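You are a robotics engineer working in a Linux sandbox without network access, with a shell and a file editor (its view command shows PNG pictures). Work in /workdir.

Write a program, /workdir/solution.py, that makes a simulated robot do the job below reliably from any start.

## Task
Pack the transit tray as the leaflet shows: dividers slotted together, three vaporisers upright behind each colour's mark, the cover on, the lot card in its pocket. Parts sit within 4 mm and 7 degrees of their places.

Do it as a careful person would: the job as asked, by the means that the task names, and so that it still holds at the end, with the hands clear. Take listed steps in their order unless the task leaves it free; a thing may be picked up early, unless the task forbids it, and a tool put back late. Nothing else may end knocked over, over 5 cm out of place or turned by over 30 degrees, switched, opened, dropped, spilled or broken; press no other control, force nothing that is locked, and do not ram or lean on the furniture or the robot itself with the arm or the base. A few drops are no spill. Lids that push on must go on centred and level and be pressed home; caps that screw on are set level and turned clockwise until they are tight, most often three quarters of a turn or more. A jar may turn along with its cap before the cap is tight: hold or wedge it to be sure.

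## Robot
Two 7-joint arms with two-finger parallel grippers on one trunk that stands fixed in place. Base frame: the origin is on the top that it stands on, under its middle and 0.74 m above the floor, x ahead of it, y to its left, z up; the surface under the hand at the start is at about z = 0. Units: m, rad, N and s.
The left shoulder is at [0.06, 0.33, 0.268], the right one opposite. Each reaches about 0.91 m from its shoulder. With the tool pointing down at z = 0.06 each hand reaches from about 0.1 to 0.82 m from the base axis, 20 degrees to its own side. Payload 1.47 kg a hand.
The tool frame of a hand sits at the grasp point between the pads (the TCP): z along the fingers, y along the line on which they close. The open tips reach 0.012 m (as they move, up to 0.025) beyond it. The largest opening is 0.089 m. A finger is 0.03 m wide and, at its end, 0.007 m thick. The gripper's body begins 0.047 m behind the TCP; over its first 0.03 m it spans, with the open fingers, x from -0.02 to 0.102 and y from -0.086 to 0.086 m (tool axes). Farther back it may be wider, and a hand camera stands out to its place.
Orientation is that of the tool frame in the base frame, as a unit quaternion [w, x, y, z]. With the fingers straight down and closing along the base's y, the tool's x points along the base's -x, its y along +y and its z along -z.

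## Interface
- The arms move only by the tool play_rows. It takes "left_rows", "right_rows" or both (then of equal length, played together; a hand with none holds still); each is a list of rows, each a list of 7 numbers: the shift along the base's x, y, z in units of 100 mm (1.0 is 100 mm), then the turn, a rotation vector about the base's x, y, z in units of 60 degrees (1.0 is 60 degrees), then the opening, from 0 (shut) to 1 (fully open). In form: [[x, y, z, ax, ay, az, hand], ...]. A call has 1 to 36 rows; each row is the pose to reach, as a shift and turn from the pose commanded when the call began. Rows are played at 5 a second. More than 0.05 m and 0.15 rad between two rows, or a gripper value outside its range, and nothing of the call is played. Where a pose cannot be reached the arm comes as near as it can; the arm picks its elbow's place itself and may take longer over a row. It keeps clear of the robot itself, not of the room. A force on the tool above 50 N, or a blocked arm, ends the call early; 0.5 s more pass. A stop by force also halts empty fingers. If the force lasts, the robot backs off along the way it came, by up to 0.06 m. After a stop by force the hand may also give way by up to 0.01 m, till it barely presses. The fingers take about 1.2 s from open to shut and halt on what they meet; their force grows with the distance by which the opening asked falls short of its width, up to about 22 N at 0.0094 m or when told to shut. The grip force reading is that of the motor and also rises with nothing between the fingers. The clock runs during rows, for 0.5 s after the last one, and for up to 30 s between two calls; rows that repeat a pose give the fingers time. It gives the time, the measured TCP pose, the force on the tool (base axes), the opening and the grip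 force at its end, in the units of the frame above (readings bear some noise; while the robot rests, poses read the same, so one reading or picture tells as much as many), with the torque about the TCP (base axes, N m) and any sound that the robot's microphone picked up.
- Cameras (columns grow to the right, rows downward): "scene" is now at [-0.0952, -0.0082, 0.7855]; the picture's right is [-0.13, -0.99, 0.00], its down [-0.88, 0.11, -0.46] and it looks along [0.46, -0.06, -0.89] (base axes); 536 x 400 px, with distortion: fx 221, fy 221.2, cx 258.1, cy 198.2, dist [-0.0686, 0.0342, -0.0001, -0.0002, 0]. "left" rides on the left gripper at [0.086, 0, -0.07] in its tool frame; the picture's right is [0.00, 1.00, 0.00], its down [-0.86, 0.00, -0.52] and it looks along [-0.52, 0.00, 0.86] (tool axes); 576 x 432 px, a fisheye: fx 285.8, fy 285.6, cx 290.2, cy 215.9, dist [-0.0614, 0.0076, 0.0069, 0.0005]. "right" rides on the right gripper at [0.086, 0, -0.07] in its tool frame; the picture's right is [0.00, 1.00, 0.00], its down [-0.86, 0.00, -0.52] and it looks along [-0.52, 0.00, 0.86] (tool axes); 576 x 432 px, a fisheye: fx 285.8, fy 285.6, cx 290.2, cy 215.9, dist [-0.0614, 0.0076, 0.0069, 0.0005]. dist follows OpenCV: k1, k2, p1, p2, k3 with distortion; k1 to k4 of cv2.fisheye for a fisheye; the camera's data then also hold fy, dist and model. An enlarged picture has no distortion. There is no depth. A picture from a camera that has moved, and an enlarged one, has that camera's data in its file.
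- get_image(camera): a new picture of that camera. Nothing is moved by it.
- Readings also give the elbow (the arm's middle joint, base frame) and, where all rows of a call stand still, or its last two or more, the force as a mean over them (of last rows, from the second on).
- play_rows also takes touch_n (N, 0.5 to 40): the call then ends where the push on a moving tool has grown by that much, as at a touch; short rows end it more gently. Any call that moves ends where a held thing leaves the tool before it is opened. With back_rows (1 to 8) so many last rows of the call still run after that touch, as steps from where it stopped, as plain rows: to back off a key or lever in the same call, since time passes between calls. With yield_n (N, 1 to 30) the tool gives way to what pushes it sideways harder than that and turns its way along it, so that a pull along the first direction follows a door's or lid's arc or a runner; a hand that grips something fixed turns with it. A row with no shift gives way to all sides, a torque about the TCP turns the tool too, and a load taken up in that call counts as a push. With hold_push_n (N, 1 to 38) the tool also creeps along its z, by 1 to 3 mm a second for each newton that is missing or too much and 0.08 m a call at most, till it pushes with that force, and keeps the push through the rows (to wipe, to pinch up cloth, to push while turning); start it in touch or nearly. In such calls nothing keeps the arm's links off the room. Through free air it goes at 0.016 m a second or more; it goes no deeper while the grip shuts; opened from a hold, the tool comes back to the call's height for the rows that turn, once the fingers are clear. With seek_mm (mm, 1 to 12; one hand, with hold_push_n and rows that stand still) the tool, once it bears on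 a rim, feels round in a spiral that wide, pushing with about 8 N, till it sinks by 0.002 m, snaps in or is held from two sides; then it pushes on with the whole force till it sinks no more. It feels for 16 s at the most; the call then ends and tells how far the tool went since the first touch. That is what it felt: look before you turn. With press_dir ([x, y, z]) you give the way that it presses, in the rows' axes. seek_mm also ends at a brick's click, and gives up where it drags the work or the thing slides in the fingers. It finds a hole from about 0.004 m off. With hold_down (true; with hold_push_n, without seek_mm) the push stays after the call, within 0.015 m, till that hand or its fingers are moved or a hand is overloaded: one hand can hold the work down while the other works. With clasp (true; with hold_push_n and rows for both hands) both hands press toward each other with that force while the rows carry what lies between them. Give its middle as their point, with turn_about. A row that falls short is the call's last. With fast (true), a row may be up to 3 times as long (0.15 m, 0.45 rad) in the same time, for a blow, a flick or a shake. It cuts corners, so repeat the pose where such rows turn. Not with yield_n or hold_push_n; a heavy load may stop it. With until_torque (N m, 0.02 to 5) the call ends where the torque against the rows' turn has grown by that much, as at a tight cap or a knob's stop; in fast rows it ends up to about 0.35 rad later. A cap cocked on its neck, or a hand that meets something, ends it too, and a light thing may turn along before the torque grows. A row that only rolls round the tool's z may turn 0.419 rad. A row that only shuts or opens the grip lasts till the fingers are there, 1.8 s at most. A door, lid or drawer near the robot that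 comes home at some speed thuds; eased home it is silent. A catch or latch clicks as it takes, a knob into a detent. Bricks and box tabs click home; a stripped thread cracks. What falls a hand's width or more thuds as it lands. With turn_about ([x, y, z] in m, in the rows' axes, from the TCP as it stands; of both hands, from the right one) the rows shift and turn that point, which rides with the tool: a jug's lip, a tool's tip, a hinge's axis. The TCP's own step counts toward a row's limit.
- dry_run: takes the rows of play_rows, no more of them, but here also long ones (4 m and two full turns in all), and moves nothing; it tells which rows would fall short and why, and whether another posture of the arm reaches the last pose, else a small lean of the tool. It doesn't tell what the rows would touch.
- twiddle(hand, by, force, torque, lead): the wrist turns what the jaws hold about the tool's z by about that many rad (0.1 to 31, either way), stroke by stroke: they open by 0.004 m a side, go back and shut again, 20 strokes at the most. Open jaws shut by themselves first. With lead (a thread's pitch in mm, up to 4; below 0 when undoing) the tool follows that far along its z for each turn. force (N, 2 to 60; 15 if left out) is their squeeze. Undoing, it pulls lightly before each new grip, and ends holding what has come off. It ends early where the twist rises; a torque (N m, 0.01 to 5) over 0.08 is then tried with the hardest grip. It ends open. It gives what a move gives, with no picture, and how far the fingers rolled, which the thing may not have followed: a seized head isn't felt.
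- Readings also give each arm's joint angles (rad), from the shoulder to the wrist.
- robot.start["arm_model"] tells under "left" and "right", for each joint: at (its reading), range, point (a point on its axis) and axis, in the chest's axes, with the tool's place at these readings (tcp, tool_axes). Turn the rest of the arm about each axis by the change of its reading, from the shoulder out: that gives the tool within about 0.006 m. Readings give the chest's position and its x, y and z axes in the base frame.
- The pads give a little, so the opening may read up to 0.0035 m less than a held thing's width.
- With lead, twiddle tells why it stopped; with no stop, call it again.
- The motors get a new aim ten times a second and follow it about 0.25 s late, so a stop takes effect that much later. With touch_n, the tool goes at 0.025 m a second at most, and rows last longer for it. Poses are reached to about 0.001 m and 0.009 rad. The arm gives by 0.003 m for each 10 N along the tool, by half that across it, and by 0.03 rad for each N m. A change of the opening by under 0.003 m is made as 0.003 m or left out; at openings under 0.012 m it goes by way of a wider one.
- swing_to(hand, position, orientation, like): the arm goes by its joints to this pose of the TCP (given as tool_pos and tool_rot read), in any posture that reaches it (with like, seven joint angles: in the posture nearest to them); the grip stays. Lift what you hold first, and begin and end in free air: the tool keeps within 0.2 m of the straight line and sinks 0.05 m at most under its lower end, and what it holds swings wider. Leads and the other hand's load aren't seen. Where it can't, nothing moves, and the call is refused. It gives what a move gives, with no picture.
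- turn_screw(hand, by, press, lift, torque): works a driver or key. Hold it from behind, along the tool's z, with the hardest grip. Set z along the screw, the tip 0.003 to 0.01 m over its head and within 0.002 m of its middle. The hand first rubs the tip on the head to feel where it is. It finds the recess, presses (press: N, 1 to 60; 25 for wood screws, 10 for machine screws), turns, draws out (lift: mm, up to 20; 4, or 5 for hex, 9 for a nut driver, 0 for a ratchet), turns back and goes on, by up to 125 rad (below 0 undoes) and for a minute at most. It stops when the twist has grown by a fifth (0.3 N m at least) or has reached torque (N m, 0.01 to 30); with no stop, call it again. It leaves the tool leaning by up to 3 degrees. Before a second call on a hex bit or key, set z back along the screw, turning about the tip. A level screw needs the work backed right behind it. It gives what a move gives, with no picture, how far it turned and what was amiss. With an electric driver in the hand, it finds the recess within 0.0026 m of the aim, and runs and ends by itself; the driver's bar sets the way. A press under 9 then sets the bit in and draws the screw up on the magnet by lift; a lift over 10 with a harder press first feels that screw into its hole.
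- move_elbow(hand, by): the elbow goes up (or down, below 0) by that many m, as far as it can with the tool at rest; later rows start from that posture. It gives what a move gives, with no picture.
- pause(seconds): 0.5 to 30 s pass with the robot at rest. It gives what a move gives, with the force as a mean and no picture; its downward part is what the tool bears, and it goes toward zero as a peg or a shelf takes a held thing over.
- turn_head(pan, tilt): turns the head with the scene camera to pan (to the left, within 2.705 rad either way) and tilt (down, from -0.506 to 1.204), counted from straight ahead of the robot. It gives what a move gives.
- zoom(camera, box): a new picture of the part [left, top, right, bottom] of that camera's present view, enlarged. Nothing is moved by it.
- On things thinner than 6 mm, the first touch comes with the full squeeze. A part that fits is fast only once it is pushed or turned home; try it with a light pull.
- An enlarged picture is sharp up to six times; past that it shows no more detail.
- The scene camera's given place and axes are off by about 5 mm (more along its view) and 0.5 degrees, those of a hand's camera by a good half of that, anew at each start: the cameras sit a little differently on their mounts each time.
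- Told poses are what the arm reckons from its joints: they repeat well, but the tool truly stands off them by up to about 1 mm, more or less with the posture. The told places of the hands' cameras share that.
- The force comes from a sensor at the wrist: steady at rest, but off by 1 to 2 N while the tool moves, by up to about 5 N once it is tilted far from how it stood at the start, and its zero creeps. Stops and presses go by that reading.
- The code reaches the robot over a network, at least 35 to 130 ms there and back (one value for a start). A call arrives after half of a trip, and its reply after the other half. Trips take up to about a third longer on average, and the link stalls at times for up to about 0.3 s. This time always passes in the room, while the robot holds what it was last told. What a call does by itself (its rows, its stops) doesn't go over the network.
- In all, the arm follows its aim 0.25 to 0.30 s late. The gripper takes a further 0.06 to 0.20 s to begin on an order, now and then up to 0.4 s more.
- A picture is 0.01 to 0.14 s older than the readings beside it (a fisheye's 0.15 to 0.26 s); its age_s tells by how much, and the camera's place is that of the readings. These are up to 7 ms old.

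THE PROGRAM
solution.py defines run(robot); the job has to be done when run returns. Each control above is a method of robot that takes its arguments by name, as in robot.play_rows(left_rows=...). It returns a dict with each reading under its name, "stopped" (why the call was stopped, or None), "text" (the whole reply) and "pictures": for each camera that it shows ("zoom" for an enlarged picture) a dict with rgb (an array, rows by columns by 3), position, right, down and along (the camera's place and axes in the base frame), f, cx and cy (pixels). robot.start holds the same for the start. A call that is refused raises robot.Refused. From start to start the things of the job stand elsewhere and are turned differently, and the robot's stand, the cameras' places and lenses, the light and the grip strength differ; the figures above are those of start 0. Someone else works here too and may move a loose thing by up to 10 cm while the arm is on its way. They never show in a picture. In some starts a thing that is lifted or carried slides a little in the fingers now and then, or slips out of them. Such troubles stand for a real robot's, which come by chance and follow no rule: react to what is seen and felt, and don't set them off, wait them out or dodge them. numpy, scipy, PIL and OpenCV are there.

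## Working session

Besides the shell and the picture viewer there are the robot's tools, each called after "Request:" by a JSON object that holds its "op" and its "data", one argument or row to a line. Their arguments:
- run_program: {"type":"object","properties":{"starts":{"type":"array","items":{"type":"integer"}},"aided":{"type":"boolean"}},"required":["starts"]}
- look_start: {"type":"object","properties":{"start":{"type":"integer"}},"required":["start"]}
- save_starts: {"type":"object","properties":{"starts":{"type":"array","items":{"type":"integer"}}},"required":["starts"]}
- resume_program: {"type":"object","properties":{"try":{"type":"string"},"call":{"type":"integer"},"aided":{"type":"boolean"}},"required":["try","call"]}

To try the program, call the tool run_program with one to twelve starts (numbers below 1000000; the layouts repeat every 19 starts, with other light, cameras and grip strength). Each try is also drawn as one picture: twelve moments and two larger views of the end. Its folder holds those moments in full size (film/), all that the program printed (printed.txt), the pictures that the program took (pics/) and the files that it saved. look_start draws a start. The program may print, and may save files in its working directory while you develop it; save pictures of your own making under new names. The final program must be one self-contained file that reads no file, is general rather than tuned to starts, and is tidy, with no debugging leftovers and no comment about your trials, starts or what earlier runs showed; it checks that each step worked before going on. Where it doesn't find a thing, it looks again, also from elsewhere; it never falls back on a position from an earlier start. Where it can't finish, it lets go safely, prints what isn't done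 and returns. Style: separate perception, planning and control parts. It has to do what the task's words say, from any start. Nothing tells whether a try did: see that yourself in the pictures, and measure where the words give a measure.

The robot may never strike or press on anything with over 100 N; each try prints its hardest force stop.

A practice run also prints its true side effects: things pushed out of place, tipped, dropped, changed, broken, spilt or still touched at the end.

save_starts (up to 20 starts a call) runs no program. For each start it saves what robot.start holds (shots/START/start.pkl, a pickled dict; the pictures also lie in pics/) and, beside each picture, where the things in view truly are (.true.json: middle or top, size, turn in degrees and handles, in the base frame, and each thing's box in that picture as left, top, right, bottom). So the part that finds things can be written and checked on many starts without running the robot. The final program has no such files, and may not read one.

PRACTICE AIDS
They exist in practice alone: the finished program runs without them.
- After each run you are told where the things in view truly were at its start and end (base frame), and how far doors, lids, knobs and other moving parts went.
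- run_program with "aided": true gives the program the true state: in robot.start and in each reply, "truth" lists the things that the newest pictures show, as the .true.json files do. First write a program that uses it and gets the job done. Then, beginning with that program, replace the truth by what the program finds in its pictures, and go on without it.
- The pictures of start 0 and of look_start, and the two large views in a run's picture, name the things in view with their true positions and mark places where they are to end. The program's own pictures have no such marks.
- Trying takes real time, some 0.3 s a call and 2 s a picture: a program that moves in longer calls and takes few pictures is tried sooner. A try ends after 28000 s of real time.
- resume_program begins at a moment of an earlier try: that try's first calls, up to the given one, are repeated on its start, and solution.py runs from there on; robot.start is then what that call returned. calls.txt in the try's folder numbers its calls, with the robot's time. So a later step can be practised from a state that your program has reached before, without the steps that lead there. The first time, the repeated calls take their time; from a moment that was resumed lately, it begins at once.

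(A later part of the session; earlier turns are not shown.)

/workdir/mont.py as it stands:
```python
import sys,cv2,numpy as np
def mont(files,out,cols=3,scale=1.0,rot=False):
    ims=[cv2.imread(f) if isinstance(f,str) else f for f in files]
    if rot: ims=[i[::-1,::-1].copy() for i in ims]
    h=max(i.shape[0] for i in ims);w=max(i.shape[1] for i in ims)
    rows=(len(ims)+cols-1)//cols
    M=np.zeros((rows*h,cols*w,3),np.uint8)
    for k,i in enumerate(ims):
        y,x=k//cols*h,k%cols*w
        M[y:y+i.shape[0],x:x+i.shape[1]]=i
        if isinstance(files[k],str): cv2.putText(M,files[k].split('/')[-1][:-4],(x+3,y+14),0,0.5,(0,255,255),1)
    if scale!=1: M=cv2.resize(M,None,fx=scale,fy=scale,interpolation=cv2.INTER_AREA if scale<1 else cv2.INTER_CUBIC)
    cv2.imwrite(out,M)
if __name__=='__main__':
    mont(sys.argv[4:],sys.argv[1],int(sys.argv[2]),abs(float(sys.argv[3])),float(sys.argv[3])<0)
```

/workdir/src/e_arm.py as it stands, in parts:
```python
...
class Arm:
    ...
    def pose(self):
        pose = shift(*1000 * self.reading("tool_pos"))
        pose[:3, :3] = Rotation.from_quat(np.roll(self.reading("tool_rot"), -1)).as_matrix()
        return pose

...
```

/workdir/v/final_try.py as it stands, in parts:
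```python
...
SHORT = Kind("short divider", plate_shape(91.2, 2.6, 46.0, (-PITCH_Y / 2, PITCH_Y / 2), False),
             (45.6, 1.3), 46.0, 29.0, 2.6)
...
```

Request:
{"op": "run_program", "data": {
  "starts": [0,3,14,16,17,26,30,13],
  "aided": true
}}

```text
start 0: the program ran to its end; ended at 2523 s after 1569 calls; force stops 0; side effects: none; picture: runs/028_start0/film.png
truly, at the start (base frame, m): transit tray middle [0.286, -0.068, 0.019], turned -86.0 degrees; long divider middle [0.379, -0.056, 0.027], turned -91.0 degrees; long divider middle [0.403, -0.057, 0.027], turned -91.0 degrees; short divider middle [0.427, -0.057, 0.027], turned -91.0 degrees; short divider middle [0.451, -0.057, 0.027], turned -91.0 degrees; short divider middle [0.475, -0.057, 0.027], turned -91.0 degrees; lot card middle [0.499, -0.058, 0.03], turned -91.0 degrees; pink vaporiser middle [0.5, 0.184, 0.055], turned -63.0 degrees; pink vaporiser middle [0.354, 0.175, 0.055], turned -67.0 degrees; pink vaporiser middle [0.12, 0.176, 0.055], turned -114.0 degrees; orange vaporiser middle [0.431, 0.159, 0.055], turned -120.0 degrees; orange vaporiser middle [0.13, 0.044, 0.055], turned -59.0 degrees; orange vaporiser middle [0.127, 0.111, 0.055], turned 14.0 degrees; white vaporiser middle [0.217, 0.146, 0.055], turned -90.0 degrees; white vaporiser middle [0.492, 0.028, 0.055], turned -108.0 degrees; white vaporiser middle [0.473, 0.094, 0.055], turned -88.0 degrees
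truly, at the end (base frame, m): transit tray middle [0.289, -0.07, 0.019], turned -87.0 degrees; long divider middle [0.303, -0.062, 0.027], turned -87.0 degrees; long divider middle [0.275, -0.063, 0.027], turned -87.0 degrees; short divider middle [0.289, -0.063, 0.027], turned 3.0 degrees; short divider middle [0.287, -0.02, 0.027], turned 4.0 degrees; short divider middle [0.291, -0.105, 0.027], turned 3.0 degrees; lot card middle [0.37, -0.135, 0.024], turned -64.0 degrees; pink vaporiser middle [0.314, 0.003, 0.059], turned -87.0 degrees; pink vaporiser middle [0.286, 0.002, 0.059], turned -87.0 degrees; pink vaporiser middle [0.257, 0.0, 0.059], turned -86.0 degrees; orange vaporiser middle [0.287, -0.042, 0.059], turned -87.0 degrees; orange vaporiser middle [0.316, -0.041, 0.059], turned -87.0 degrees; orange vaporiser middle [0.259, -0.043, 0.059], turned 93.0 degrees; white vaporiser middle [0.318, -0.083, 0.059], turned -87.0 degrees; white vaporiser middle [0.261, -0.086, 0.059], turned -87.0 degrees; white vaporiser middle [0.29, -0.084, 0.059], turned -87.0 degrees
long divider: practice drop
orange vaporiser: practice drop
cover: it is not seen in its place
lot card: practice drop
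lot card: it is not where it was
lot card: it can't be found
lot card: it can't be found
lot card: it can't be found
lot card: it can't be found
lot card: it can't be found
lot card: it can't be found
not done: lot card

start 3: the program ran to its end; ended at 2506 s after 1461 calls; force stops 0; side effects: none; picture: runs/028_start3/film.png
truly, at the start (base frame, m): transit tray middle [0.241, -0.108, 0.019], turned 60.0 degrees; long divider middle [0.377, -0.137, 0.027], turned -80.0 degrees; long divider middle [0.4, -0.133, 0.027], turned -80.0 degrees; short divider middle [0.424, -0.128, 0.027], turned -80.0 degrees; short divider middle [0.447, -0.124, 0.027], turned -80.0 degrees; short divider middle [0.471, -0.12, 0.027], turned -80.0 degrees; lot card middle [0.495, -0.115, 0.03], turned -80.0 degrees; pink vaporiser middle [0.448, 0.269, 0.055], turned -124.0 degrees; pink vaporiser middle [0.367, 0.17, 0.055], turned -72.0 degrees; pink vaporiser middle [0.186, 0.211, 0.055], turned -117.0 degrees; orange vaporiser middle [0.434, 0.184, 0.055], turned -96.0 degrees; orange vaporiser middle [0.188, 0.12, 0.055], turned -74.0 degrees; orange vaporiser middle [0.22, 0.045, 0.055], turned -74.0 degrees; white vaporiser middle [0.27, 0.161, 0.055], turned -111.0 degrees; white vaporiser middle [0.357, 0.101, 0.055], turned -83.0 degrees; white vaporiser middle [0.407, 0.053, 0.055], turned -99.0 degrees
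truly, at the end (base frame, m): transit tray middle [0.241, -0.11, 0.019], turned 60.0 degrees; long divider middle [0.225, -0.109, 0.027], turned -120.0 degrees; long divider middle [0.25, -0.122, 0.027], turned -120.0 degrees; short divider middle [0.237, -0.115, 0.027], turned -30.0 degrees; short divider middle [0.217, -0.152, 0.027], turned -30.0 degrees; short divider middle [0.258, -0.078, 0.027], turned 150.0 degrees; lot card middle [0.368, -0.048, 0.001], turned -133.0 degrees; pink vaporiser middle [0.206, -0.169, 0.059], turned -120.0 degrees; pink vaporiser middle [0.232, -0.185, 0.059], turned 60.0 degrees; pink vaporiser middle [0.182, -0.157, 0.059], turned -120.0 degrees; orange vaporiser middle [0.253, -0.147, 0.059], turned -120.0 degrees; orange vaporiser middle [0.202, -0.118, 0.059], turned 60.0 degrees; orange vaporiser middle [0.228, -0.133, 0.059], turned -120.0 degrees; white vaporiser middle [0.249, -0.096, 0.059], turned -120.0 degrees; white vaporiser middle [0.273, -0.11, 0.059], turned -120.0 degrees; white vaporiser middle [0.224, -0.082, 0.059], turned -120.0 degrees
short divider: practice drop
pink vaporiser: practice drop
pink vaporiser: it is not where it was
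pink vaporiser: it does not go in
pink vaporiser: it is not where it was
cover: the fingers missed it
cover: it is not seen in its place
lot card: practice drop
lot card: it does not come free
lot card: the right arm was held up: stopped in row 5 (right hand): the held thing left the tool; the commanded pose is now the measured one
lot card: no arm can get at it where it lies
lot card: no arm can get at it where it lies
lot card: no arm can get at it where it lies
lot card: no arm can get at it where it lies
lot card: no arm can get at it where it lies
not done: lot card

start 14: the program ran to its end; ended at 4459 s after 2345 calls; force stops 0; side effects: none; picture: runs/028_start14/film.png
truly, at the start (base frame, m): transit tray middle [0.242, -0.287, 0.019], turned -66.0 degrees; long divider middle [0.372, -0.29, 0.027], turned -90.0 degrees; long divider middle [0.396, -0.29, 0.027], turned -90.0 degrees; short divider middle [0.42, -0.29, 0.027], turned -90.0 degrees; short divider middle [0.444, -0.29, 0.027], turned -90.0 degrees; short divider middle [0.468, -0.29, 0.027], turned -90.0 degrees; lot card middle [0.492, -0.29, 0.03], turned -90.0 degrees; pink vaporiser middle [0.506, 0.008, 0.055], turned -111.0 degrees; pink vaporiser middle [0.378, -0.042, 0.055], turned -78.0 degrees; pink vaporiser middle [0.192, -0.046, 0.055], turned -130.0 degrees; orange vaporiser middle [0.471, -0.109, 0.055], turned -67.0 degrees; orange vaporiser middle [0.197, -0.116, 0.055], turned -116.0 degrees; orange vaporiser middle [0.253, -0.086, 0.055], turned -119.0 degrees; white vaporiser middle [0.308, -0.046, 0.055], turned -74.0 degrees; white vaporiser middle [0.451, -0.191, 0.055], turned -111.0 degrees; white vaporiser middle [0.409, -0.1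, 0.055], turned -84.0 degrees
truly, at the end (base frame, m): transit tray middle [0.246, -0.285, 0.019], turned -67.0 degrees; long divider middle [0.256, -0.273, 0.027], turned -67.0 degrees; long divider middle [0.23, -0.284, 0.027], turned -67.0 degrees; short divider middle [0.227, -0.239, 0.027], turned 23.0 degrees; short divider middle [0.26, -0.317, 0.027], turned 23.0 degrees; short divider middle [0.243, -0.279, 0.027], turned 23.0 degrees; lot card middle [0.489, -0.29, 0.03], turned -90.0 degrees; pink vaporiser middle [0.506, -0.213, 0.012], turned -169.0 degrees; pink vaporiser middle [0.219, -0.22, 0.059], turned -67.0 degrees; pink vaporiser middle [0.244, -0.21, 0.059], turned 113.0 degrees; orange vaporiser middle [0.209, -0.27, 0.059], turned -67.0 degrees; orange vaporiser middle [0.261, -0.247, 0.059], turned -67.0 degrees; orange vaporiser middle [0.235, -0.26, 0.059], turned -67.0 degrees; white vaporiser middle [0.277, -0.287, 0.059], turned -67.0 degrees; white vaporiser middle [0.225, -0.309, 0.059], turned -67.0 degrees; white vaporiser middle [0.252, -0.299, 0.059], turned -67.0 degrees
long divider: it is not seen in its place
short divider: practice drop
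short divider: no arm can take it to its place
short divider: it does not come free
short divider: it lay too close to other things to be gripped
short divider: it is not where it was
short divider: the fingers missed it
short divider: it can't be found
short divider: it is not where it was
short divider: the fingers missed it
short divider: the fingers missed it
short divider: the fingers missed it
short divider: the fingers missed it
pink vaporiser: practice drop
pink vaporiser: it does not go in
pink vaporiser: it lay too close to other things to be gripped
pink vaporiser: it lay too close to other things to be gripped
pink vaporiser: it lay too close to other things to be gripped
pink vaporiser: no arm can get at it where it lies
pink vaporiser: no arm can get at it where it lies
pink vaporiser: no arm can get at it where it lies
pink vaporiser: no arm can get at it where it lies
pink vaporiser: no arm can get at it where it lies
not done: pink vaporiser, cover, lot card

start 16: the program ran to its end; ended at 1315 s after 755 calls; force stops 0; side effects: none; picture: runs/028_start16/film.png
truly, at the start (base frame, m): transit tray middle [0.261, 0.048, 0.019], turned -88.0 degrees; long divider middle [0.359, -0.013, 0.027], turned -95.0 degrees; long divider middle [0.383, -0.015, 0.027], turned -95.0 degrees; short divider middle [0.407, -0.017, 0.027], turned -95.0 degrees; short divider middle [0.431, -0.019, 0.027], turned -95.0 degrees; short divider middle [0.455, -0.021, 0.027], turned -95.0 degrees; lot card middle [0.479, -0.024, 0.03], turned -95.0 degrees; pink vaporiser middle [0.349, 0.395, 0.055], turned -128.0 degrees; pink vaporiser middle [0.349, 0.255, 0.055], turned -86.0 degrees; pink vaporiser middle [0.237, 0.356, 0.055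], turned -92.0 degrees; orange vaporiser middle [0.418, 0.321, 0.055], turned -90.0 degrees; orange vaporiser middle [0.167, 0.131, 0.055], turned -85.0 degrees; orange vaporiser middle [0.222, 0.276, 0.055], turned -121.0 degrees; white vaporiser middle [0.276, 0.273, 0.055], turned -75.0 degrees; white vaporiser middle [0.465, 0.091, 0.055], turned -72.0 degrees; white vaporiser middle [0.437, 0.198, 0.055], turned -122.0 degrees
truly, at the end (base frame, m): transit tray middle [0.263, 0.046, 0.019], turned -88.0 degrees; long divider middle [0.277, 0.054, 0.027], turned -88.0 degrees; long divider middle [0.249, 0.053, 0.027], turned -88.0 degrees; short divider middle [0.263, 0.054, 0.05], turned -178.0 degrees; short divider middle [0.43, -0.019, 0.027], turned -94.0 degrees; short divider middle [0.454, -0.021, 0.027], turned -95.0 degrees; lot card middle [0.478, -0.023, 0.03], turned -95.0 degrees; pink vaporiser middle [0.349, 0.395, 0.055], turned -128.0 degrees; pink vaporiser middle [0.349, 0.255, 0.055], turned -86.0 degrees; pink vaporiser middle [0.237, 0.356, 0.055], turned -92.0 degrees; orange vaporiser middle [0.418, 0.321, 0.055], turned -90.0 degrees; orange vaporiser middle [0.167, 0.131, 0.055], turned -85.0 degrees; orange vaporiser middle [0.222, 0.276, 0.055], turned -121.0 degrees; white vaporiser middle [0.276, 0.273, 0.055], turned -75.0 degrees; white vaporiser middle [0.465, 0.091, 0.055], turned -72.0 degrees; white vaporiser middle [0.437, 0.198, 0.055], turned -122.0 degrees
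long divider: practice drop
short divider: the fingers met something above it
short divider: it is not where it was
short divider: the fingers met something before it
short divider: the fingers met something before it
short divider: the fingers met something before it
short divider: the fingers met something before it
short divider: the fingers met something before it
short divider: it does not sit right down
not done: short divider, short divider, short divider, pink vaporiser, pink vaporiser, pink vaporiser, orange vaporiser, orange vaporiser, orange vaporiser, white vaporiser, white vaporiser, white vaporiser, teal vaporiser, teal vaporiser, teal vaporiser, cover, lot card

start 17: the program ran to its end; ended at 1420 s after 706 calls; force stops 0; side effects: none; picture: runs/028_start17/film.png
truly, at the start (base frame, m): transit tray middle [0.279, -0.306, 0.019], turned -98.0 degrees; long divider middle [0.382, -0.27, 0.027], turned -90.0 degrees; long divider middle [0.406, -0.27, 0.027], turned -90.0 degrees; short divider middle [0.43, -0.27, 0.027], turned -90.0 degrees; short divider middle [0.454, -0.27, 0.027], turned -90.0 degrees; short divider middle [0.478, -0.27, 0.027], turned -90.0 degrees; lot card middle [0.502, -0.27, 0.03], turned -90.0 degrees; pink vaporiser middle [0.497, -0.059, 0.055], turned -106.0 degrees; pink vaporiser middle [0.353, -0.047, 0.055], turned -77.0 degrees; pink vaporiser middle [0.124, 0.045, 0.055], turned -100.0 degrees; orange vaporiser middle [0.411, -0.025, 0.055], turned -119.0 degrees; orange vaporiser middle [0.104, -0.232, 0.055], turned -73.0 degrees; orange vaporiser middle [0.241, -0.071, 0.055], turned 175.0 degrees; white vaporiser middle [0.246, -0.151, 0.055], turned -52.0 degrees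; white vaporiser middle [0.463, -0.171, 0.055], turned -87.0 degrees; white vaporiser middle [0.351, -0.11, 0.055], turned -105.0 degrees
truly, at the end (base frame, m): transit tray middle [0.281, -0.307, 0.019], turned -98.0 degrees; long divider middle [0.296, -0.303, 0.027], turned -98.0 degrees; long divider middle [0.268, -0.299, 0.027], turned -98.0 degrees; short divider middle [0.282, -0.301, 0.027], turned -8.0 degrees; short divider middle [0.388, -0.163, 0.001], turned -154.0 degrees; short divider middle [0.288, -0.258, 0.027], turned -8.0 degrees; lot card middle [0.5, -0.27, 0.03], turned -90.0 degrees; pink vaporiser middle [0.497, -0.059, 0.055], turned -106.0 degrees; pink vaporiser middle [0.353, -0.047, 0.055], turned -77.0 degrees; pink vaporiser middle [0.124, 0.045, 0.055], turned -100.0 degrees; orange vaporiser middle [0.411, -0.025, 0.055], turned -119.0 degrees; orange vaporiser middle [0.104, -0.232, 0.055], turned -73.0 degrees; orange vaporiser middle [0.241, -0.071, 0.055], turned 175.0 degrees; white vaporiser middle [0.246, -0.151, 0.055], turned -52.0 degrees; white vaporiser middle [0.463, -0.171, 0.055], turned -87.0 degrees; white vaporiser middle [0.351, -0.11, 0.055], turned -105.0 degrees
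short divider: the right arm was held up: stopped in row 9 (right hand): the held thing left the tool; the commanded pose is now the measured one
short divider: it has slipped from the fingers
short divider: no arm can get at it where it lies
short divider: no arm can get at it where it lies
short divider: no arm can get at it where it lies
short divider: no arm can get at it where it lies
short divider: no arm can get at it where it lies
short divider: no arm can get at it where it lies
short divider: no arm can get at it where it lies
short divider: no arm can get at it where it lies
not done: short divider, pink vaporiser, pink vaporiser, pink vaporiser, orange vaporiser, orange vaporiser, orange vaporiser, white vaporiser, white vaporiser, white vaporiser, teal vaporiser, teal vaporiser, teal vaporiser, cover, lot card

start 26: the program ran to its end; ended at 2578 s after 1487 calls; force stops 0; side effects: none; picture: runs/028_start26/film.png
truly, at the start (base frame, m): transit tray middle [0.265, -0.048, 0.019], turned -86.0 degrees; long divider middle [0.375, -0.042, 0.027], turned -84.0 degrees; long divider middle [0.399, -0.04, 0.027], turned -84.0 degrees; short divider middle [0.423, -0.037, 0.027], turned -84.0 degrees; short divider middle [0.447, -0.035, 0.027], turned -84.0 degrees; short divider middle [0.471, -0.032, 0.027], turned -84.0 degrees; lot card middle [0.495, -0.03, 0.03], turned -84.0 degrees; pink vaporiser middle [0.477, 0.19, 0.055], turned -62.0 degrees; pink vaporiser middle [0.368, 0.167, 0.055], turned -70.0 degrees; pink vaporiser middle [0.175, 0.149, 0.055], turned -107.0 degrees; orange vaporiser middle [0.481, 0.066, 0.055], turned -115.0 degrees; orange vaporiser middle [0.248, 0.106, 0.055], turned -117.0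 degrees; orange vaporiser middle [0.121, 0.145, 0.055], turned -107.0 degrees; white vaporiser middle [0.246, 0.188, 0.055], turned -77.0 degrees; white vaporiser middle [0.357, 0.107, 0.055], turned -95.0 degrees; white vaporiser middle [0.412, 0.095, 0.055], turned -55.0 degrees
truly, at the end (base frame, m): transit tray middle [0.27, -0.05, 0.019], turned -87.0 degrees; long divider middle [0.256, -0.043, 0.027], turned -87.0 degrees; short divider middle [0.27, -0.043, 0.027], turned 3.0 degrees; short divider middle [0.268, 0.0, 0.027], turned 3.0 degrees; short divider middle [0.272, -0.085, 0.027], turned 3.0 degrees; lot card middle [0.366, -0.119, 0.001], turned -56.0 degrees; pink vaporiser middle [0.295, 0.022, 0.059], turned -87.0 degrees; pink vaporiser middle [0.267, 0.021, 0.059], turned -87.0 degrees; pink vaporiser middle [0.238, 0.019, 0.059], turned -87.0 degrees; orange vaporiser middle [0.269, -0.022, 0.059], turned -87.0 degrees; orange vaporiser middle [0.297, -0.019, 0.059], turned 92.0 degrees; orange vaporiser middle [0.24, -0.024, 0.059], turned -87.0 degrees; white vaporiser middle [0.242, -0.066, 0.059], turned -88.0 degrees; white vaporiser middle [0.299, -0.063, 0.059], turned -87.0 degrees; white vaporiser middle [0.271, -0.065, 0.059], turned -87.0 degrees; teal vaporiser middle [0.302, -0.105, 0.059], turned -87.0 degrees
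short divider: the right arm was held up: stopped in row 5 (right hand): the held thing left the tool; the commanded pose is now the measured one
short divider: it is not where it was
short divider: the fingers met something before it
short divider: the fingers met something before it
short divider: the fingers met something before it
short divider: the fingers met something before it
short divider: the right arm was held up: stopped in row 5 (right hand): the held thing left the tool; the commanded pose is now the measured one
orange vaporiser: practice drop
cover: it is not seen in its place
lot card: practice drop
lot card: it is not where it was
lot card: no arm can get at it where it lies
lot card: no arm can get at it where it lies
lot card: no arm can get at it where it lies
lot card: no arm can get at it where it lies
lot card: no arm can get at it where it lies
lot card: no arm can get at it where it lies
not done: lot card

start 30: the program ran to its end; ended at 2175 s after 1247 calls; force stops 0; side effects: shell yellow tipped; shell purple tipped; shell yellow was pushed out of place; shell purple was pushed out of place; picture: runs/028_start30/film.png
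truly, at the start (base frame, m): transit tray middle [0.282, -0.105, 0.019], turned -97.0 degrees; long divider middle [0.382, -0.07, 0.027], turned -90.0 degrees; long divider middle [0.406, -0.07, 0.027], turned -90.0 degrees; short divider middle [0.43, -0.07, 0.027], turned -90.0 degrees; short divider middle [0.454, -0.07, 0.027], turned -90.0 degrees; short divider middle [0.478, -0.07, 0.027], turned -90.0 degrees; lot card middle [0.502, -0.07, 0.03], turned -90.0 degrees; pink vaporiser middle [0.463, 0.257, 0.055], turned -125.0 degrees; pink vaporiser middle [0.365, 0.175, 0.055], turned -98.0 degrees; pink vaporiser middle [0.193, 0.261, 0.055], turned -111.0 degrees; orange vaporiser middle [0.476, 0.166, 0.055], turned -72.0 degrees; orange vaporiser middle [0.172, 0.027, 0.055], turned -55.0 degrees; orange vaporiser middle [0.239, 0.158, 0.055], turned -90.0 degrees; white vaporiser middle [0.197, 0.126, 0.055], turned -82.0 degrees; white vaporiser middle [0.375, 0.079, 0.055], turned -71.0 degrees; white vaporiser middle [0.314, 0.178, 0.055], turned -68.0 degrees
truly, at the end (base frame, m): transit tray middle [0.285, -0.106, 0.019], turned -98.0 degrees; long divider middle [0.3, -0.101, 0.027], turned -98.0 degrees; long divider middle [0.272, -0.096, 0.027], turned -98.0 degrees; short divider middle [0.286, -0.099, 0.027], turned -8.0 degrees; short divider middle [0.292, -0.057, 0.027], turned -9.0 degrees; short divider middle [0.28, -0.141, 0.027], turned -9.0 degrees; lot card middle [0.502, -0.07, 0.03], turned -90.0 degrees; pink vaporiser middle [0.296, -0.037, 0.059], turned -99.0 degrees; pink vaporiser middle [0.324, -0.041, 0.059], turned -98.0 degrees; pink vaporiser middle [0.268, -0.032, 0.059], turned -98.0 degrees; orange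 vaporiser middle [0.318, -0.082, 0.059], turned -99.0 degrees; orange vaporiser middle [0.289, -0.078, 0.059], turned -99.0 degrees; orange vaporiser middle [0.261, -0.074, 0.059], turned -99.0 degrees; white vaporiser middle [0.255, -0.114, 0.059], turned -99.0 degrees; white vaporiser middle [0.284, -0.121, 0.059], turned -99.0 degrees; white vaporiser middle [0.311, -0.125, 0.059], turned -99.0 degrees
long divider: practice drop
long divider: it does not sit right down
long divider: the left arm was held up: stopped in row 5 (left hand): the held thing left the tool; the commanded pose is now the measured one
orange vaporiser: the left arm was held up: stopped in row 5 (left hand): the held thing left the tool; the commanded pose is now the measured one
orange vaporiser: the right arm was held up: stopped in row 5 (right hand): the held thing left the tool; the commanded pose is now the measured one
white vaporiser: practice drop
white vaporiser: the left arm was held up: stopped in row 5 (left hand): the held thing left the tool; the commanded pose is now the measured one
cover: practice drop
cover: it is not where it was
cover: it is not where it was
cover: it is not where it was
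cover: it can't be found
cover: it can't be found
cover: it can't be found
cover: it is not where it was
not done: cover, lot card

start 13: the program ran to its end; ended at 2520 s after 1352 calls; force stops 0; side effects: none; picture: runs/028_start13/film.png
truly, at the start (base frame, m): transit tray middle [0.238, -0.25, 0.019], turned -87.0 degrees; long divider middle [0.372, -0.277, 0.027], turned -79.0 degrees; long divider middle [0.396, -0.272, 0.027], turned -79.0 degrees; short divider middle [0.419, -0.268, 0.027], turned -79.0 degrees; short divider middle [0.443, -0.263, 0.027], turned -79.0 degrees; short divider middle [0.466, -0.259, 0.027], turned -79.0 degrees; lot card middle [0.49, -0.254, 0.03], turned -79.0 degrees; pink vaporiser middle [0.512, 0.019, 0.055], turned -124.0 degrees; pink vaporiser middle [0.358, -0.025, 0.055], turned -80.0 degrees; pink vaporiser middle [0.253, 0.028, 0.055], turned -108.0 degrees; orange vaporiser middle [0.459, -0.027, 0.055], turned -104.0 degrees; orange vaporiser middle [0.227, -0.108, 0.055], turned -94.0 degrees; orange vaporiser middle [0.144, -0.049, 0.055], turned -107.0 degrees; white vaporiser middle [0.312, -0.019, 0.055], turned -91.0 degrees; white vaporiser middle [0.354, -0.143, 0.055], turned -59.0 degrees; white vaporiser middle [0.43, -0.141, 0.055], turned -80.0 degrees
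truly, at the end (base frame, m): transit tray middle [0.244, -0.25, 0.019], turned -88.0 degrees; long divider middle [0.257, -0.243, 0.027], turned -88.0 degrees; long divider middle [0.229, -0.244, 0.027], turned -88.0 degrees; short divider middle [0.243, -0.243, 0.027], turned 2.0 degrees; short divider middle [0.242, -0.2, 0.027], turned 2.0 degrees; short divider middle [0.245, -0.285, 0.027], turned 2.0 degrees; lot card middle [0.49, -0.251, 0.03], turned -82.0 degrees; pink vaporiser middle [0.269, -0.178, 0.059], turned -88.0 degrees; pink vaporiser middle [0.213, -0.179, 0.059], turned -88.0 degrees; pink vaporiser middle [0.241, -0.178, 0.059], turned -88.0 degrees; orange vaporiser middle [0.27, -0.22, 0.059], turned -88.0 degrees; orange vaporiser middle [0.243, -0.223, 0.059], turned -88.0 degrees; orange vaporiser middle [0.213, -0.222, 0.059], turned -88.0 degrees; white vaporiser middle [0.274, -0.262, 0.059], turned -88.0 degrees; white vaporiser middle [0.216, -0.266, 0.059], turned 92.0 degrees; white vaporiser middle [0.245, -0.265, 0.059], turned -88.0 degrees
short divider: practice drop
short divider: it is not where it was
orange vaporiser: it is not seen in its place
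white vaporiser: practice drop
white vaporiser: it lay too close to other things to be gripped
white vaporiser: it lay too close to other things to be gripped
cover: practice drop
lot card: the tray is not where it was
lot card: the tray is not where it was
lot card: the tray is not where it was
lot card: the tray is not where it was
lot card: the tray is not where it was
lot card: the tray is not where it was
lot card: the tray is not where it was
lot card: the tray is not where it was
not done: lot card
```

```bash
cd /workdir; cat > rl.sh <<'E'
#!/bin/bash
# rescue log lines of a run: rl.sh RUN [FROM TO]
awk -F'[][]' -v a=${2:-0} -v b=${3:-99999} '{split($2,w," ")} w[1]+0>=a && w[1]+0<=b' runs/$1/log.txt | grep -E "DROP|seek|stray|lift |exchange|SETBACK|STOP [a-z]|SHORT|Error|push" | grep -v "lowered" | sed -E "s/^\[ *([0-9]+) +[0-9.]+\]/\1/; s/ +/ /g; s/; the commanded pose.*//; s/stopped in row//; s/'//g; s/from guess/fg/" | cut -c1-${4:-170}
E
./rl.sh 028_start17 0 420; echo; ./rl.sh 028_start16 0 420
```

```text
182 STOP play_rows  9 (right hand): the held thing left the tool
182 SETBACK the right arm was held up:  9 (right hand): the held thing left the tool
235 seek short divider 4 mid [ 377.2 -277.4 21.6] z [-0.95, -0.32, -0.03] fg 1 mm 1 deg q 0.89 (TRUE, [0.8, 0.4, 0.4], tilt, 92, vs 92)
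235 stray short divider 10 5.1 inf
240 lift right 0.0 cost 5.1 w 46.0 gape 46.0 at [ 389.9 -316.2 -70.9] z 39 tilt 7 tips [-38.6 2.7 23. ] dir [0. 1. 0.]
247 exchange cost 0.8 w 2.6 tips [ 0. -0. 29.] dir [ 0. -0. -1.] giver [284.4 -7.2 325.6] [ 0.4 0.6 -0.7] taker [-0.3 -0.6 -0.7]
248 STOP swing_to stopped (right hand): the held thing left the tool
248 SETBACK it has slipped from the fingers
301 seek short divider 4 mid [ 387.4 -163.4 1. ] z [0.43, -0.9, 0.0] fg 1 mm 179 deg q 0.90 (TRUE, [0.6, 0.4, -0.0], tilt, 90, vs 90)
301 stray short divider 0 inf inf
334 stray short divider 0 inf inf
334 SETBACK no arm can get at it where it lies
387 seek short divider 4 mid [ 387.5 -163.5 1.1] z [0.43, -0.9, -0.01] fg 2 mm 6 deg q 0.96 (TRUE, [0.5, 0.5, -0.1], tilt, 90, vs 90)
387 stray short divider 0 inf inf
387 SETBACK no arm can get at it where it lies

130 DROPPED long divider at [372.5 -9.5 155. ]
130 SETBACK practice drop
182 seek long divider 4 mid [382.6 -13.3 19.7] z [1.0, -0.08, 0.01] fg 6 mm 27 deg q 0.66 (TRUE, [0.4, 0.3, -0.7], tilt, 90, vs 89)
182 stray long divider 56 3.0 inf
187 lift right 0.0 cost 3.0 w 46.0 gape 46.0 at [376. -93.9 85.4] z 36 tilt 1 tips [80.9 8. 23. ] dir [0. 1. 0.]
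194 exchange cost 0.8 w 2.6 tips [ 0. -0. 20.] dir [ 0. -0. -1.] giver [339. -31.3 331.1] [ 0.4 0.6 -0.7] taker [-0.3 -0.6 -0.7]
210 seek long divider 3 mid [274.7 17.4 313.8] z [0.31, 0.65, 0.7] fg 0 mm 1 deg q 0.76 (TRUE, [-0.7, 0.6, 0.2], tilt, 46, vs 46)
252 SETBACK the fingers met something above it
288 SETBACK it is not where it was
341 seek short divider 4 mid [275.2 64. 27.9] z [0.05, -0.18, -0.98] fg 18 mm 171 deg q 0.00
366 seek short divider 4 mid [407.7 -17.7 27.4] z [0.08, -0.01, 1.0] fg 5 mm 2 deg q 0.80 (TRUE, [0.3, 0.7, -0.4], tilt, 4, vs 5)
366 stray short divider 120 2.0 inf
371 lift right 0.0 cost 2.0 w 2.6 gape 2.6 at [410.2 -18. 85.3] z 58 tilt 5 tips [ 0. 0. 29.] dir [ 0. 0. -1.]
375 SETBACK the fingers met something before it
```

```bash
cd /workdir; sed -n '/^\[ 2[4-9][0-9] /p;/^\[ 3[0-9][0-9] /p' runs/028_start16/log.txt | cut -c1-200 | head -24; ./rl.sh 028_start16 376 800 | grep -v "^[0-9]* stray" | cut -c1-150; ls runs/028_start16/o02[4-9]* runs/028_start16/o0366* | tr '\n' ' '; python3 mont.py v/m.jpg 3 0.9 runs/028_start16/o02[45]*exam* runs/028_start16/o028*exam* runs/028_start16/o0366*
```

```text
[ 242  403.1] confirm [1.4 0.1 0.1] q 0.94
[ 242  403.1] ===== short divider
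[ 247  408.9] route left 0.0 cost 0.1 w 2.6 grasp [407.3 -17.5 -94.9] tilt 0 
[ 250  411.5] examine  short divider [410.3 -17.5 -94.8] moved [ 2.9 -0.1  0.1] q 0.58
[ 252  418.6] SETBACK the fingers met something above it
[ 281  452.9] survey 8 tray [260.8  53.7 -87.8] s(407,-17) s(431,-20) s(455,-22) l(479,-24) c(232,-195) p(350,255) p(349,396) p(237,358) o(167,132) o(418,323) o(222,278) w(465,92) w(437,199) w(276,275
[ 281  452.9] ===== short divider
[ 285  475.5] route right 0.0 cost 0.1 w 2.6 grasp [407.3 -17.5  85.1] tilt 0 
[ 288  478.7] examine  short divider [410.  -17.5 -94.7] moved [ 2.7 -0.1  0.2] q 0.47
[ 288  478.7] SETBACK it is not where it was
[ 316  513.1] survey 8 tray [260.8  53.7 -87.8] s(431,-20) s(455,-22) l(479,-24) c(232,-195) p(350,256) p(349,396) p(237,357) o(418,322) o(166,132) o(222,278) w(465,92) w(438,199) w(276,275) t(325,199
[ 341  568.8] seek  short divider 4 mid [275.2  64.   27.9] z [0.05, -0.18, -0.98] from guess 18 mm 171 deg q 0.00
[ 366  604.6] seek  short divider 4 mid [407.7 -17.7  27.4] z [0.08, -0.01, 1.0] from guess 5 mm 2 deg q 0.80 ('TRUE', [0.3, 0.7, -0.4], 'tilt', 4, 'vs 5')
[ 366  604.6] ===== short divider
[ 366  604.6] stray short divider 120 2.0 inf
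[ 371  617.5] lift right 0.0 cost 2.0 w 2.6 gape 2.6 at [410.2 -18.   85.3] z 58 tilt 5 tips [ 0.  0. 29.] dir [ 0.  0. -1.]
[ 375  629.2] SETBACK the fingers met something before it
429 seek short divider 4 mid [407.8 -17.7 27.3] z [0.08, -0.01, 1.0] fg 2 mm 4 deg q 0.82 (TRUE, [0.2, 0.7, -0.3], tilt, 4, vs 4)
432 lift right 0.0 cost 2.0 w 2.6 gape 2.6 at [410.2 -18.1 -94.7] z 58 tilt 4 tips [ 0. -0. 29.] dir [ 0. -0. -1.]
436 SETBACK the fingers met something before it
490 seek short divider 4 mid [407.8 -17.6 27.3] z [0.08, -0.01, 1.0] fg 5 mm 2 deg q 0.81 (TRUE, [0.2, 0.6, -0.3], tilt, 4, vs 4)
495 lift right 0.0 cost 8.3 w 2.6 gape 2.6 at [412.5 13.7 85.3] z 54 tilt 4 tips [31.6 0. 25. ] dir [ 0. 0. -1.]
499 SETBACK the fingers met something before it
553 seek short divider 4 mid [407.8 -17.6 27.4] z [0.08, -0.01, 1.0] fg 4 mm 2 deg q 0.84 (TRUE, [0.2, 0.6, -0.4], tilt, 4, vs 4)
558 lift right 0.0 cost 8.3 w 2.6 gape 2.6 at [412.5 13.6 -94.7] z 54 tilt 4 tips [-31.6 0. 25. ] dir [ 0. 0. -1.]
562 SETBACK the fingers met something before it
616 seek short divider 4 mid [407.8 -17.7 27.4] z [0.08, -0.01, 1.0] fg 4 mm 4 deg q 0.85 (TRUE, [0.2, 0.7, -0.4], tilt, 4, vs 5)
621 lift right 0.0 cost 8.5 w 2.6 gape 2.6 at [407.3 -49.3 85.3] z 54 tilt 5 tips [31.6 0. 25. ] dir [ 0. 0. -1.]
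625 SETBACK the fingers met something before it
679 seek short divider 4 mid [407.8 -17.5 27.1] z [0.08, -0.01, 1.0] fg 5 mm 4 deg q 0.86 (TRUE, [0.2, 0.5, -0.1], tilt, 4, vs 5)
682 lift right 0.0 cost 8.5 w 2.6 gape 2.6 at [407.3 -49.3 -94.7] z 54 tilt 5 tips [31.6 0. 25. ] dir [ 0. 0. -1.]
689 exchange cost 2.3 w 2.6 tips [-24.6 0. 14. ] dir [1. 0. 0.] giver [310. -41.2 314. ] [-0. 0.7 -0.7] taker [ 0. -0.7 -0.7]
705 seek short divider 3 mid [311.1 -0. 317.4] z [-0.01, 0.7, -0.71] fg 1 mm 179 deg q 0.82 (TRUE, [-1.1, 0.0, 0.6], tilt, 45, vs 136)
707 exchange cost 0.5 w 2.6 tips [ 0. -0. 29.] dir [ 0. -0. -1.] giver [309. -28.8 314.2] [0. 1. 0.] taker [ 0. -1. 0.]
720 seek short divider 2 mid [310.6 -4. 344.9] z [-0.0, 1.0, -0.04] fg 2 mm 2 deg q 0.75 (TRUE, [-0.6, 1.0, 1.1], tilt, 90, vs 92)
753 SETBACK it does not sit right down
runs/028_start16/o0242_confirm43.jpg runs/028_start16/o0250_examine45.jpg runs/028_start16/o0288_examine55.jpg runs/028_start16/o0366_seek68.jpg runs/028_start16/o0366_seek69.jpg runs/028_start16/o0366_seek70.jpg runs/028_start16/o0366_seek71.jpg 
```

View /workdir/v/m.jpg

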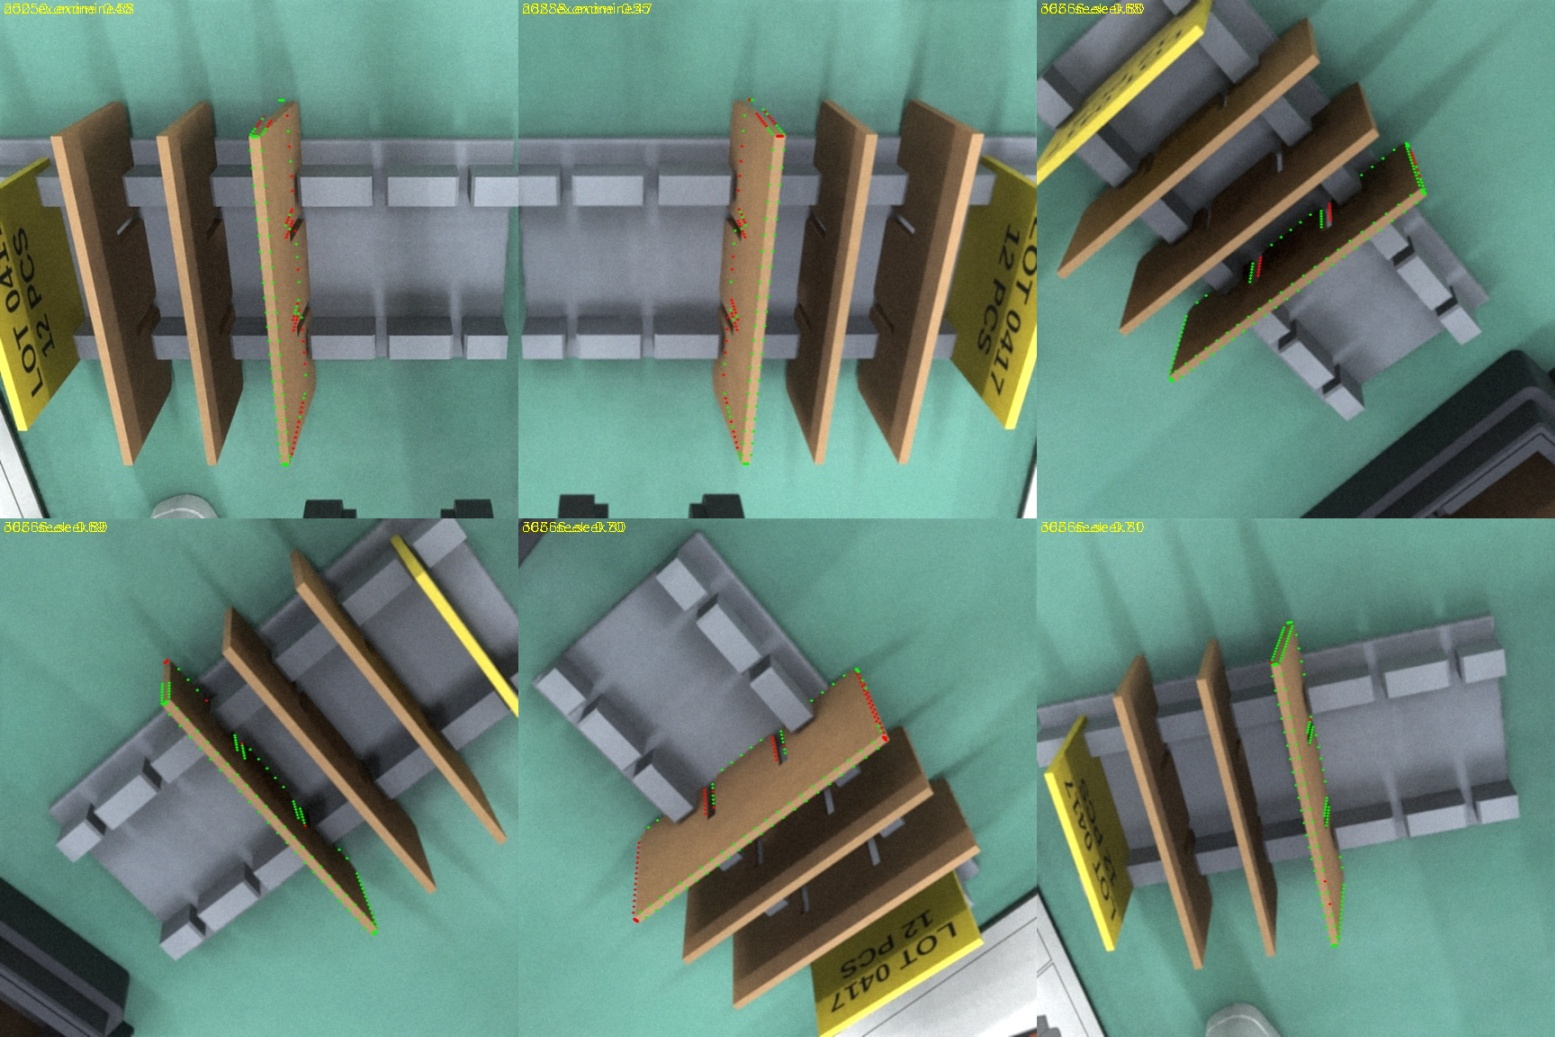

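```bash
cd /workdir; ./rl.sh 028_start13 1040 1200 150; grep -h "sight\|survey" runs/028_start13/log.txt | tail -4 | cut -c1-150; echo; ./rl.sh 028_start14 190 1000 150 | grep -v "^[0-9]* stray"; python3 mont.py v/m.jpg 3 0.8 $(ls runs/028_start13/o1*confirm* | tail -1) $(ls runs/028_start13/o13*sight* | tail -1) $(ls runs/028_start0/o1*seek* | head -1)
```

```text
1042 SETBACK the tray is not where it was
1092 SETBACK the tray is not where it was
1142 SETBACK the tray is not where it was
1192 SETBACK the tray is not where it was
[1277 2372.4] survey 8 tray [ 243.8 -243.2  -87.8] l(490,-251)
[1292 2408.5] sight hold [-0.1  0.4  0.  -0.  -0.   0.1] q 0.80 tray [-1.3 -0.6  0.1] q 0.36
[1327 2464.3] survey 8 tray [ 243.8 -243.2  -87.8] l(490,-251)
[1342 2499.8] sight hold [ 0.2  0.4  0.  -0.   0.   0.1] q 0.89 tray [-1.3 -0.4  0.1] q 0.38

213 DROPPED short divider at [ 416.6 -297.9 155.3]
213 SETBACK practice drop
266 seek short divider 4 mid [ 430.8 -299.1 34.2] z [0.57, -0.0, 0.82] fg 2 mm 8 deg q 0.67 (TRUE, [1.2, 0.1, 0.8], tilt, 34, vs 35)
266 SETBACK no arm can take it to its place
319 seek short divider 4 mid [ 431.4 -298.5 33.8] z [0.63, -0.01, 0.78] fg 2 mm 5 deg q 0.52 (TRUE, [0.6, -0.5, 1.2], tilt, 34, vs 39)
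344 seek short divider 4 mid [ 358.8 -645.2 44.5] z [-0.06, -1.0, -0.02] fg 11 mm 30 deg q 0.31
369 seek short divider 4 mid [ 443.8 -289.7 27.6] z [0.06, 0.01, 1.0] fg 3 mm 177 deg q 0.73 (TRUE, [-11.8, -9.3, 7.4], tilt, 34, vs 4)
412 lift right 0.0 cost 10.6 w 2.6 gape 14.9 at [ 442.2 -267.1 89.9] z 62 tilt 4 tips [31.6 0. 30. ] dir [ 0. 0. -1.]
417 STOP play_rows  1 (right hand): the held thing left the tool
417 SETBACK it does not come free
479 seek short divider 4 mid [ 427.6 -296.8 36. ] z [0.61, -0.01, 0.79] fg 4 mm 171 deg q 0.60 (TRUE, [1.4, -0.2, 0.0], tilt, 37, vs 38)
484 push right 5.4 [ 427.9 -230.1 49.5] [ 0. -0. -1.] [ -0.4 -100. 0. ]
487 pushed [ 428.1 -230.3 60.3] True [ 0.6 -1.2 -1.7]
489 SETBACK it lay too close to other things to be gripped
543 seek short divider 4 mid [ 435.8 -296.7 21.4] z [1.0, -0.01, -0.0] fg 5 mm 22 deg q 0.74 (TRUE, [2.2, -0.3, 0.6], tilt, 90, vs 90)
556 SETBACK it is not where it was
609 seek short divider 4 mid [ 435.9 -296.8 21.4] z [1.0, -0.0, 0.02] fg 5 mm 5 deg q 0.66 (TRUE, [2.1, -0.2, 0.6], tilt, 90, vs 89)
634 seek short divider 4 mid [ 363. -651.5 45.4] z [-0.4, 0.92, -0.01] fg 7 mm 148 deg q 0.26
659 seek short divider 4 mid [ 435.8 -289.7 20.1] z [1.0, -0.01, 0.04] fg 27 mm 92 deg q 0.23 (TRUE, [2.2, -7.3, 1.9], tilt, 90, vs 88)
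684 seek short divider 4 mid [ 436. -290. 20.6] z [1.0, -0.0, -0.02] fg 4 mm 178 deg q 0.29 (TRUE, [2.0, -7.0, 1.4], tilt, 90, vs 91)
709 seek short divider 4 mid [ 264.6 -303.1 21.5] z [-0.02, -0.01, 1.0] fg 19 mm 89 deg q 0.00
714 lift right 0.0 cost 8.0 w 46.0 gape 46.0 at [ 435.6 -289.1 -90.2] z 38 tilt 1 tips [-7.7 8. 23. ] dir [0. 1. 0.]
721 exchange cost 3.1 w 2.6 tips [-25.1 0. 16.7] dir [0.9 0. 0.4] giver [309.8 -21.2 320.6] [ 0. 0.7 -0.7] taker [ 0. -0.7 -0.7]
737 seek short divider 3 mid [307.1 -13.7 304.4] z [0.93, -0.26, -0.25] fg 1 mm 1 deg q 0.75 (TRUE, [0.9, -1.3, -0.4], tilt, 105, vs 104)
743 SETBACK the fingers missed it
803 seek short divider 4 mid [ 434.9 -296.5 21.4] z [1.0, -0.01, 0.0] fg 9 mm 4 deg q 0.76 (TRUE, [2.1, -0.5, 0.6], tilt, 90, vs 90)
828 seek short divider 4 mid [ 360.9 -647.1 44.8] z [0.03, -1.0, -0.02] fg 7 mm 28 deg q 0.30
853 seek short divider 4 mid [ 435.4 -289.6 21. ] z [-1.0, 0.01, 0.03] fg 10 mm 11 deg q 0.26 (TRUE, [1.6, -7.4, 1.0], tilt, 90, vs 88)
878 seek short divider 4 mid [ 242.8 -325.3 25.4] z [0.02, -0.04, 1.0] fg 15 mm 89 deg q 0.00
883 lift right 0.0 cost 8.4 w 46.0 gape 46.0 at [ 434.3 -335.1 89.3] z 43 tilt 0 tips [38.6 2.7 23. ] dir [0. 1. 0.]
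890 exchange cost 3.1 w 2.6 tips [-31.6 0. 21. ] dir [0. 0. 1.] giver [274.9 -17.2 330.8] [-0. 0.7 -0.7] taker [-0. -0.7 -0.7]
906 seek short divider 3 mid [311.5 -1.4 312.7] z [-0.06, -0.7, -0.71] fg 1 mm 1 deg q 0.91 (TRUE, [1.5, -0.6, 0.3], tilt, 135, vs 135)
913 exchange cost 0.8 w 2.6 tips [ 0. -0. 29.] dir [ 0. -0. -1.] giver [310. 28.7 314.2] [ 0. -1. 0.] taker [ 0. 1. -0.]
927 seek short divider 2 mid [309.7 3.5 344.9] z [-0.01, -1.0, -0.0] fg 2 mm 0 deg q 0.81 (TRUE, [0.3, -0.5, 0.1], tilt, 90, vs 90)
948 exchange cost 3.1 w 2.6 tips [24.6 0. 14. ] dir [-1. 0. -0.] giver [310. -31.5 326.6] [ 0. 0.7 -0.7] taker [ 0. -0.7 -0.7]
965 seek short divider 3 mid [309.9 -11.3 307. ] z [-0.01, -0.71, 0.7] fg 3 mm 1 deg q 0.90 (TRUE, [1.1, 1.3, -1.0], tilt, 45, vs 46)
972 exchange cost 0.8 w 2.6 tips [ 0. -0. 29.] dir [ 0. -0. -1.] giver [310. 31.5 333.4] [ 0. -0.7 -0.7] taker [ 0. 0.7 -0.7]
988 seek short divider 3 mid [308.7 -7.6 304.2] z [-0.01, -0.7, 0.71] fg 3 mm 1 deg q 0.81 (TRUE, [1.3, -0.4, 0.8], tilt, 45, vs 45)ls: cannot access 'runs/028_start13/o1*confirm*': No such file or directory
```

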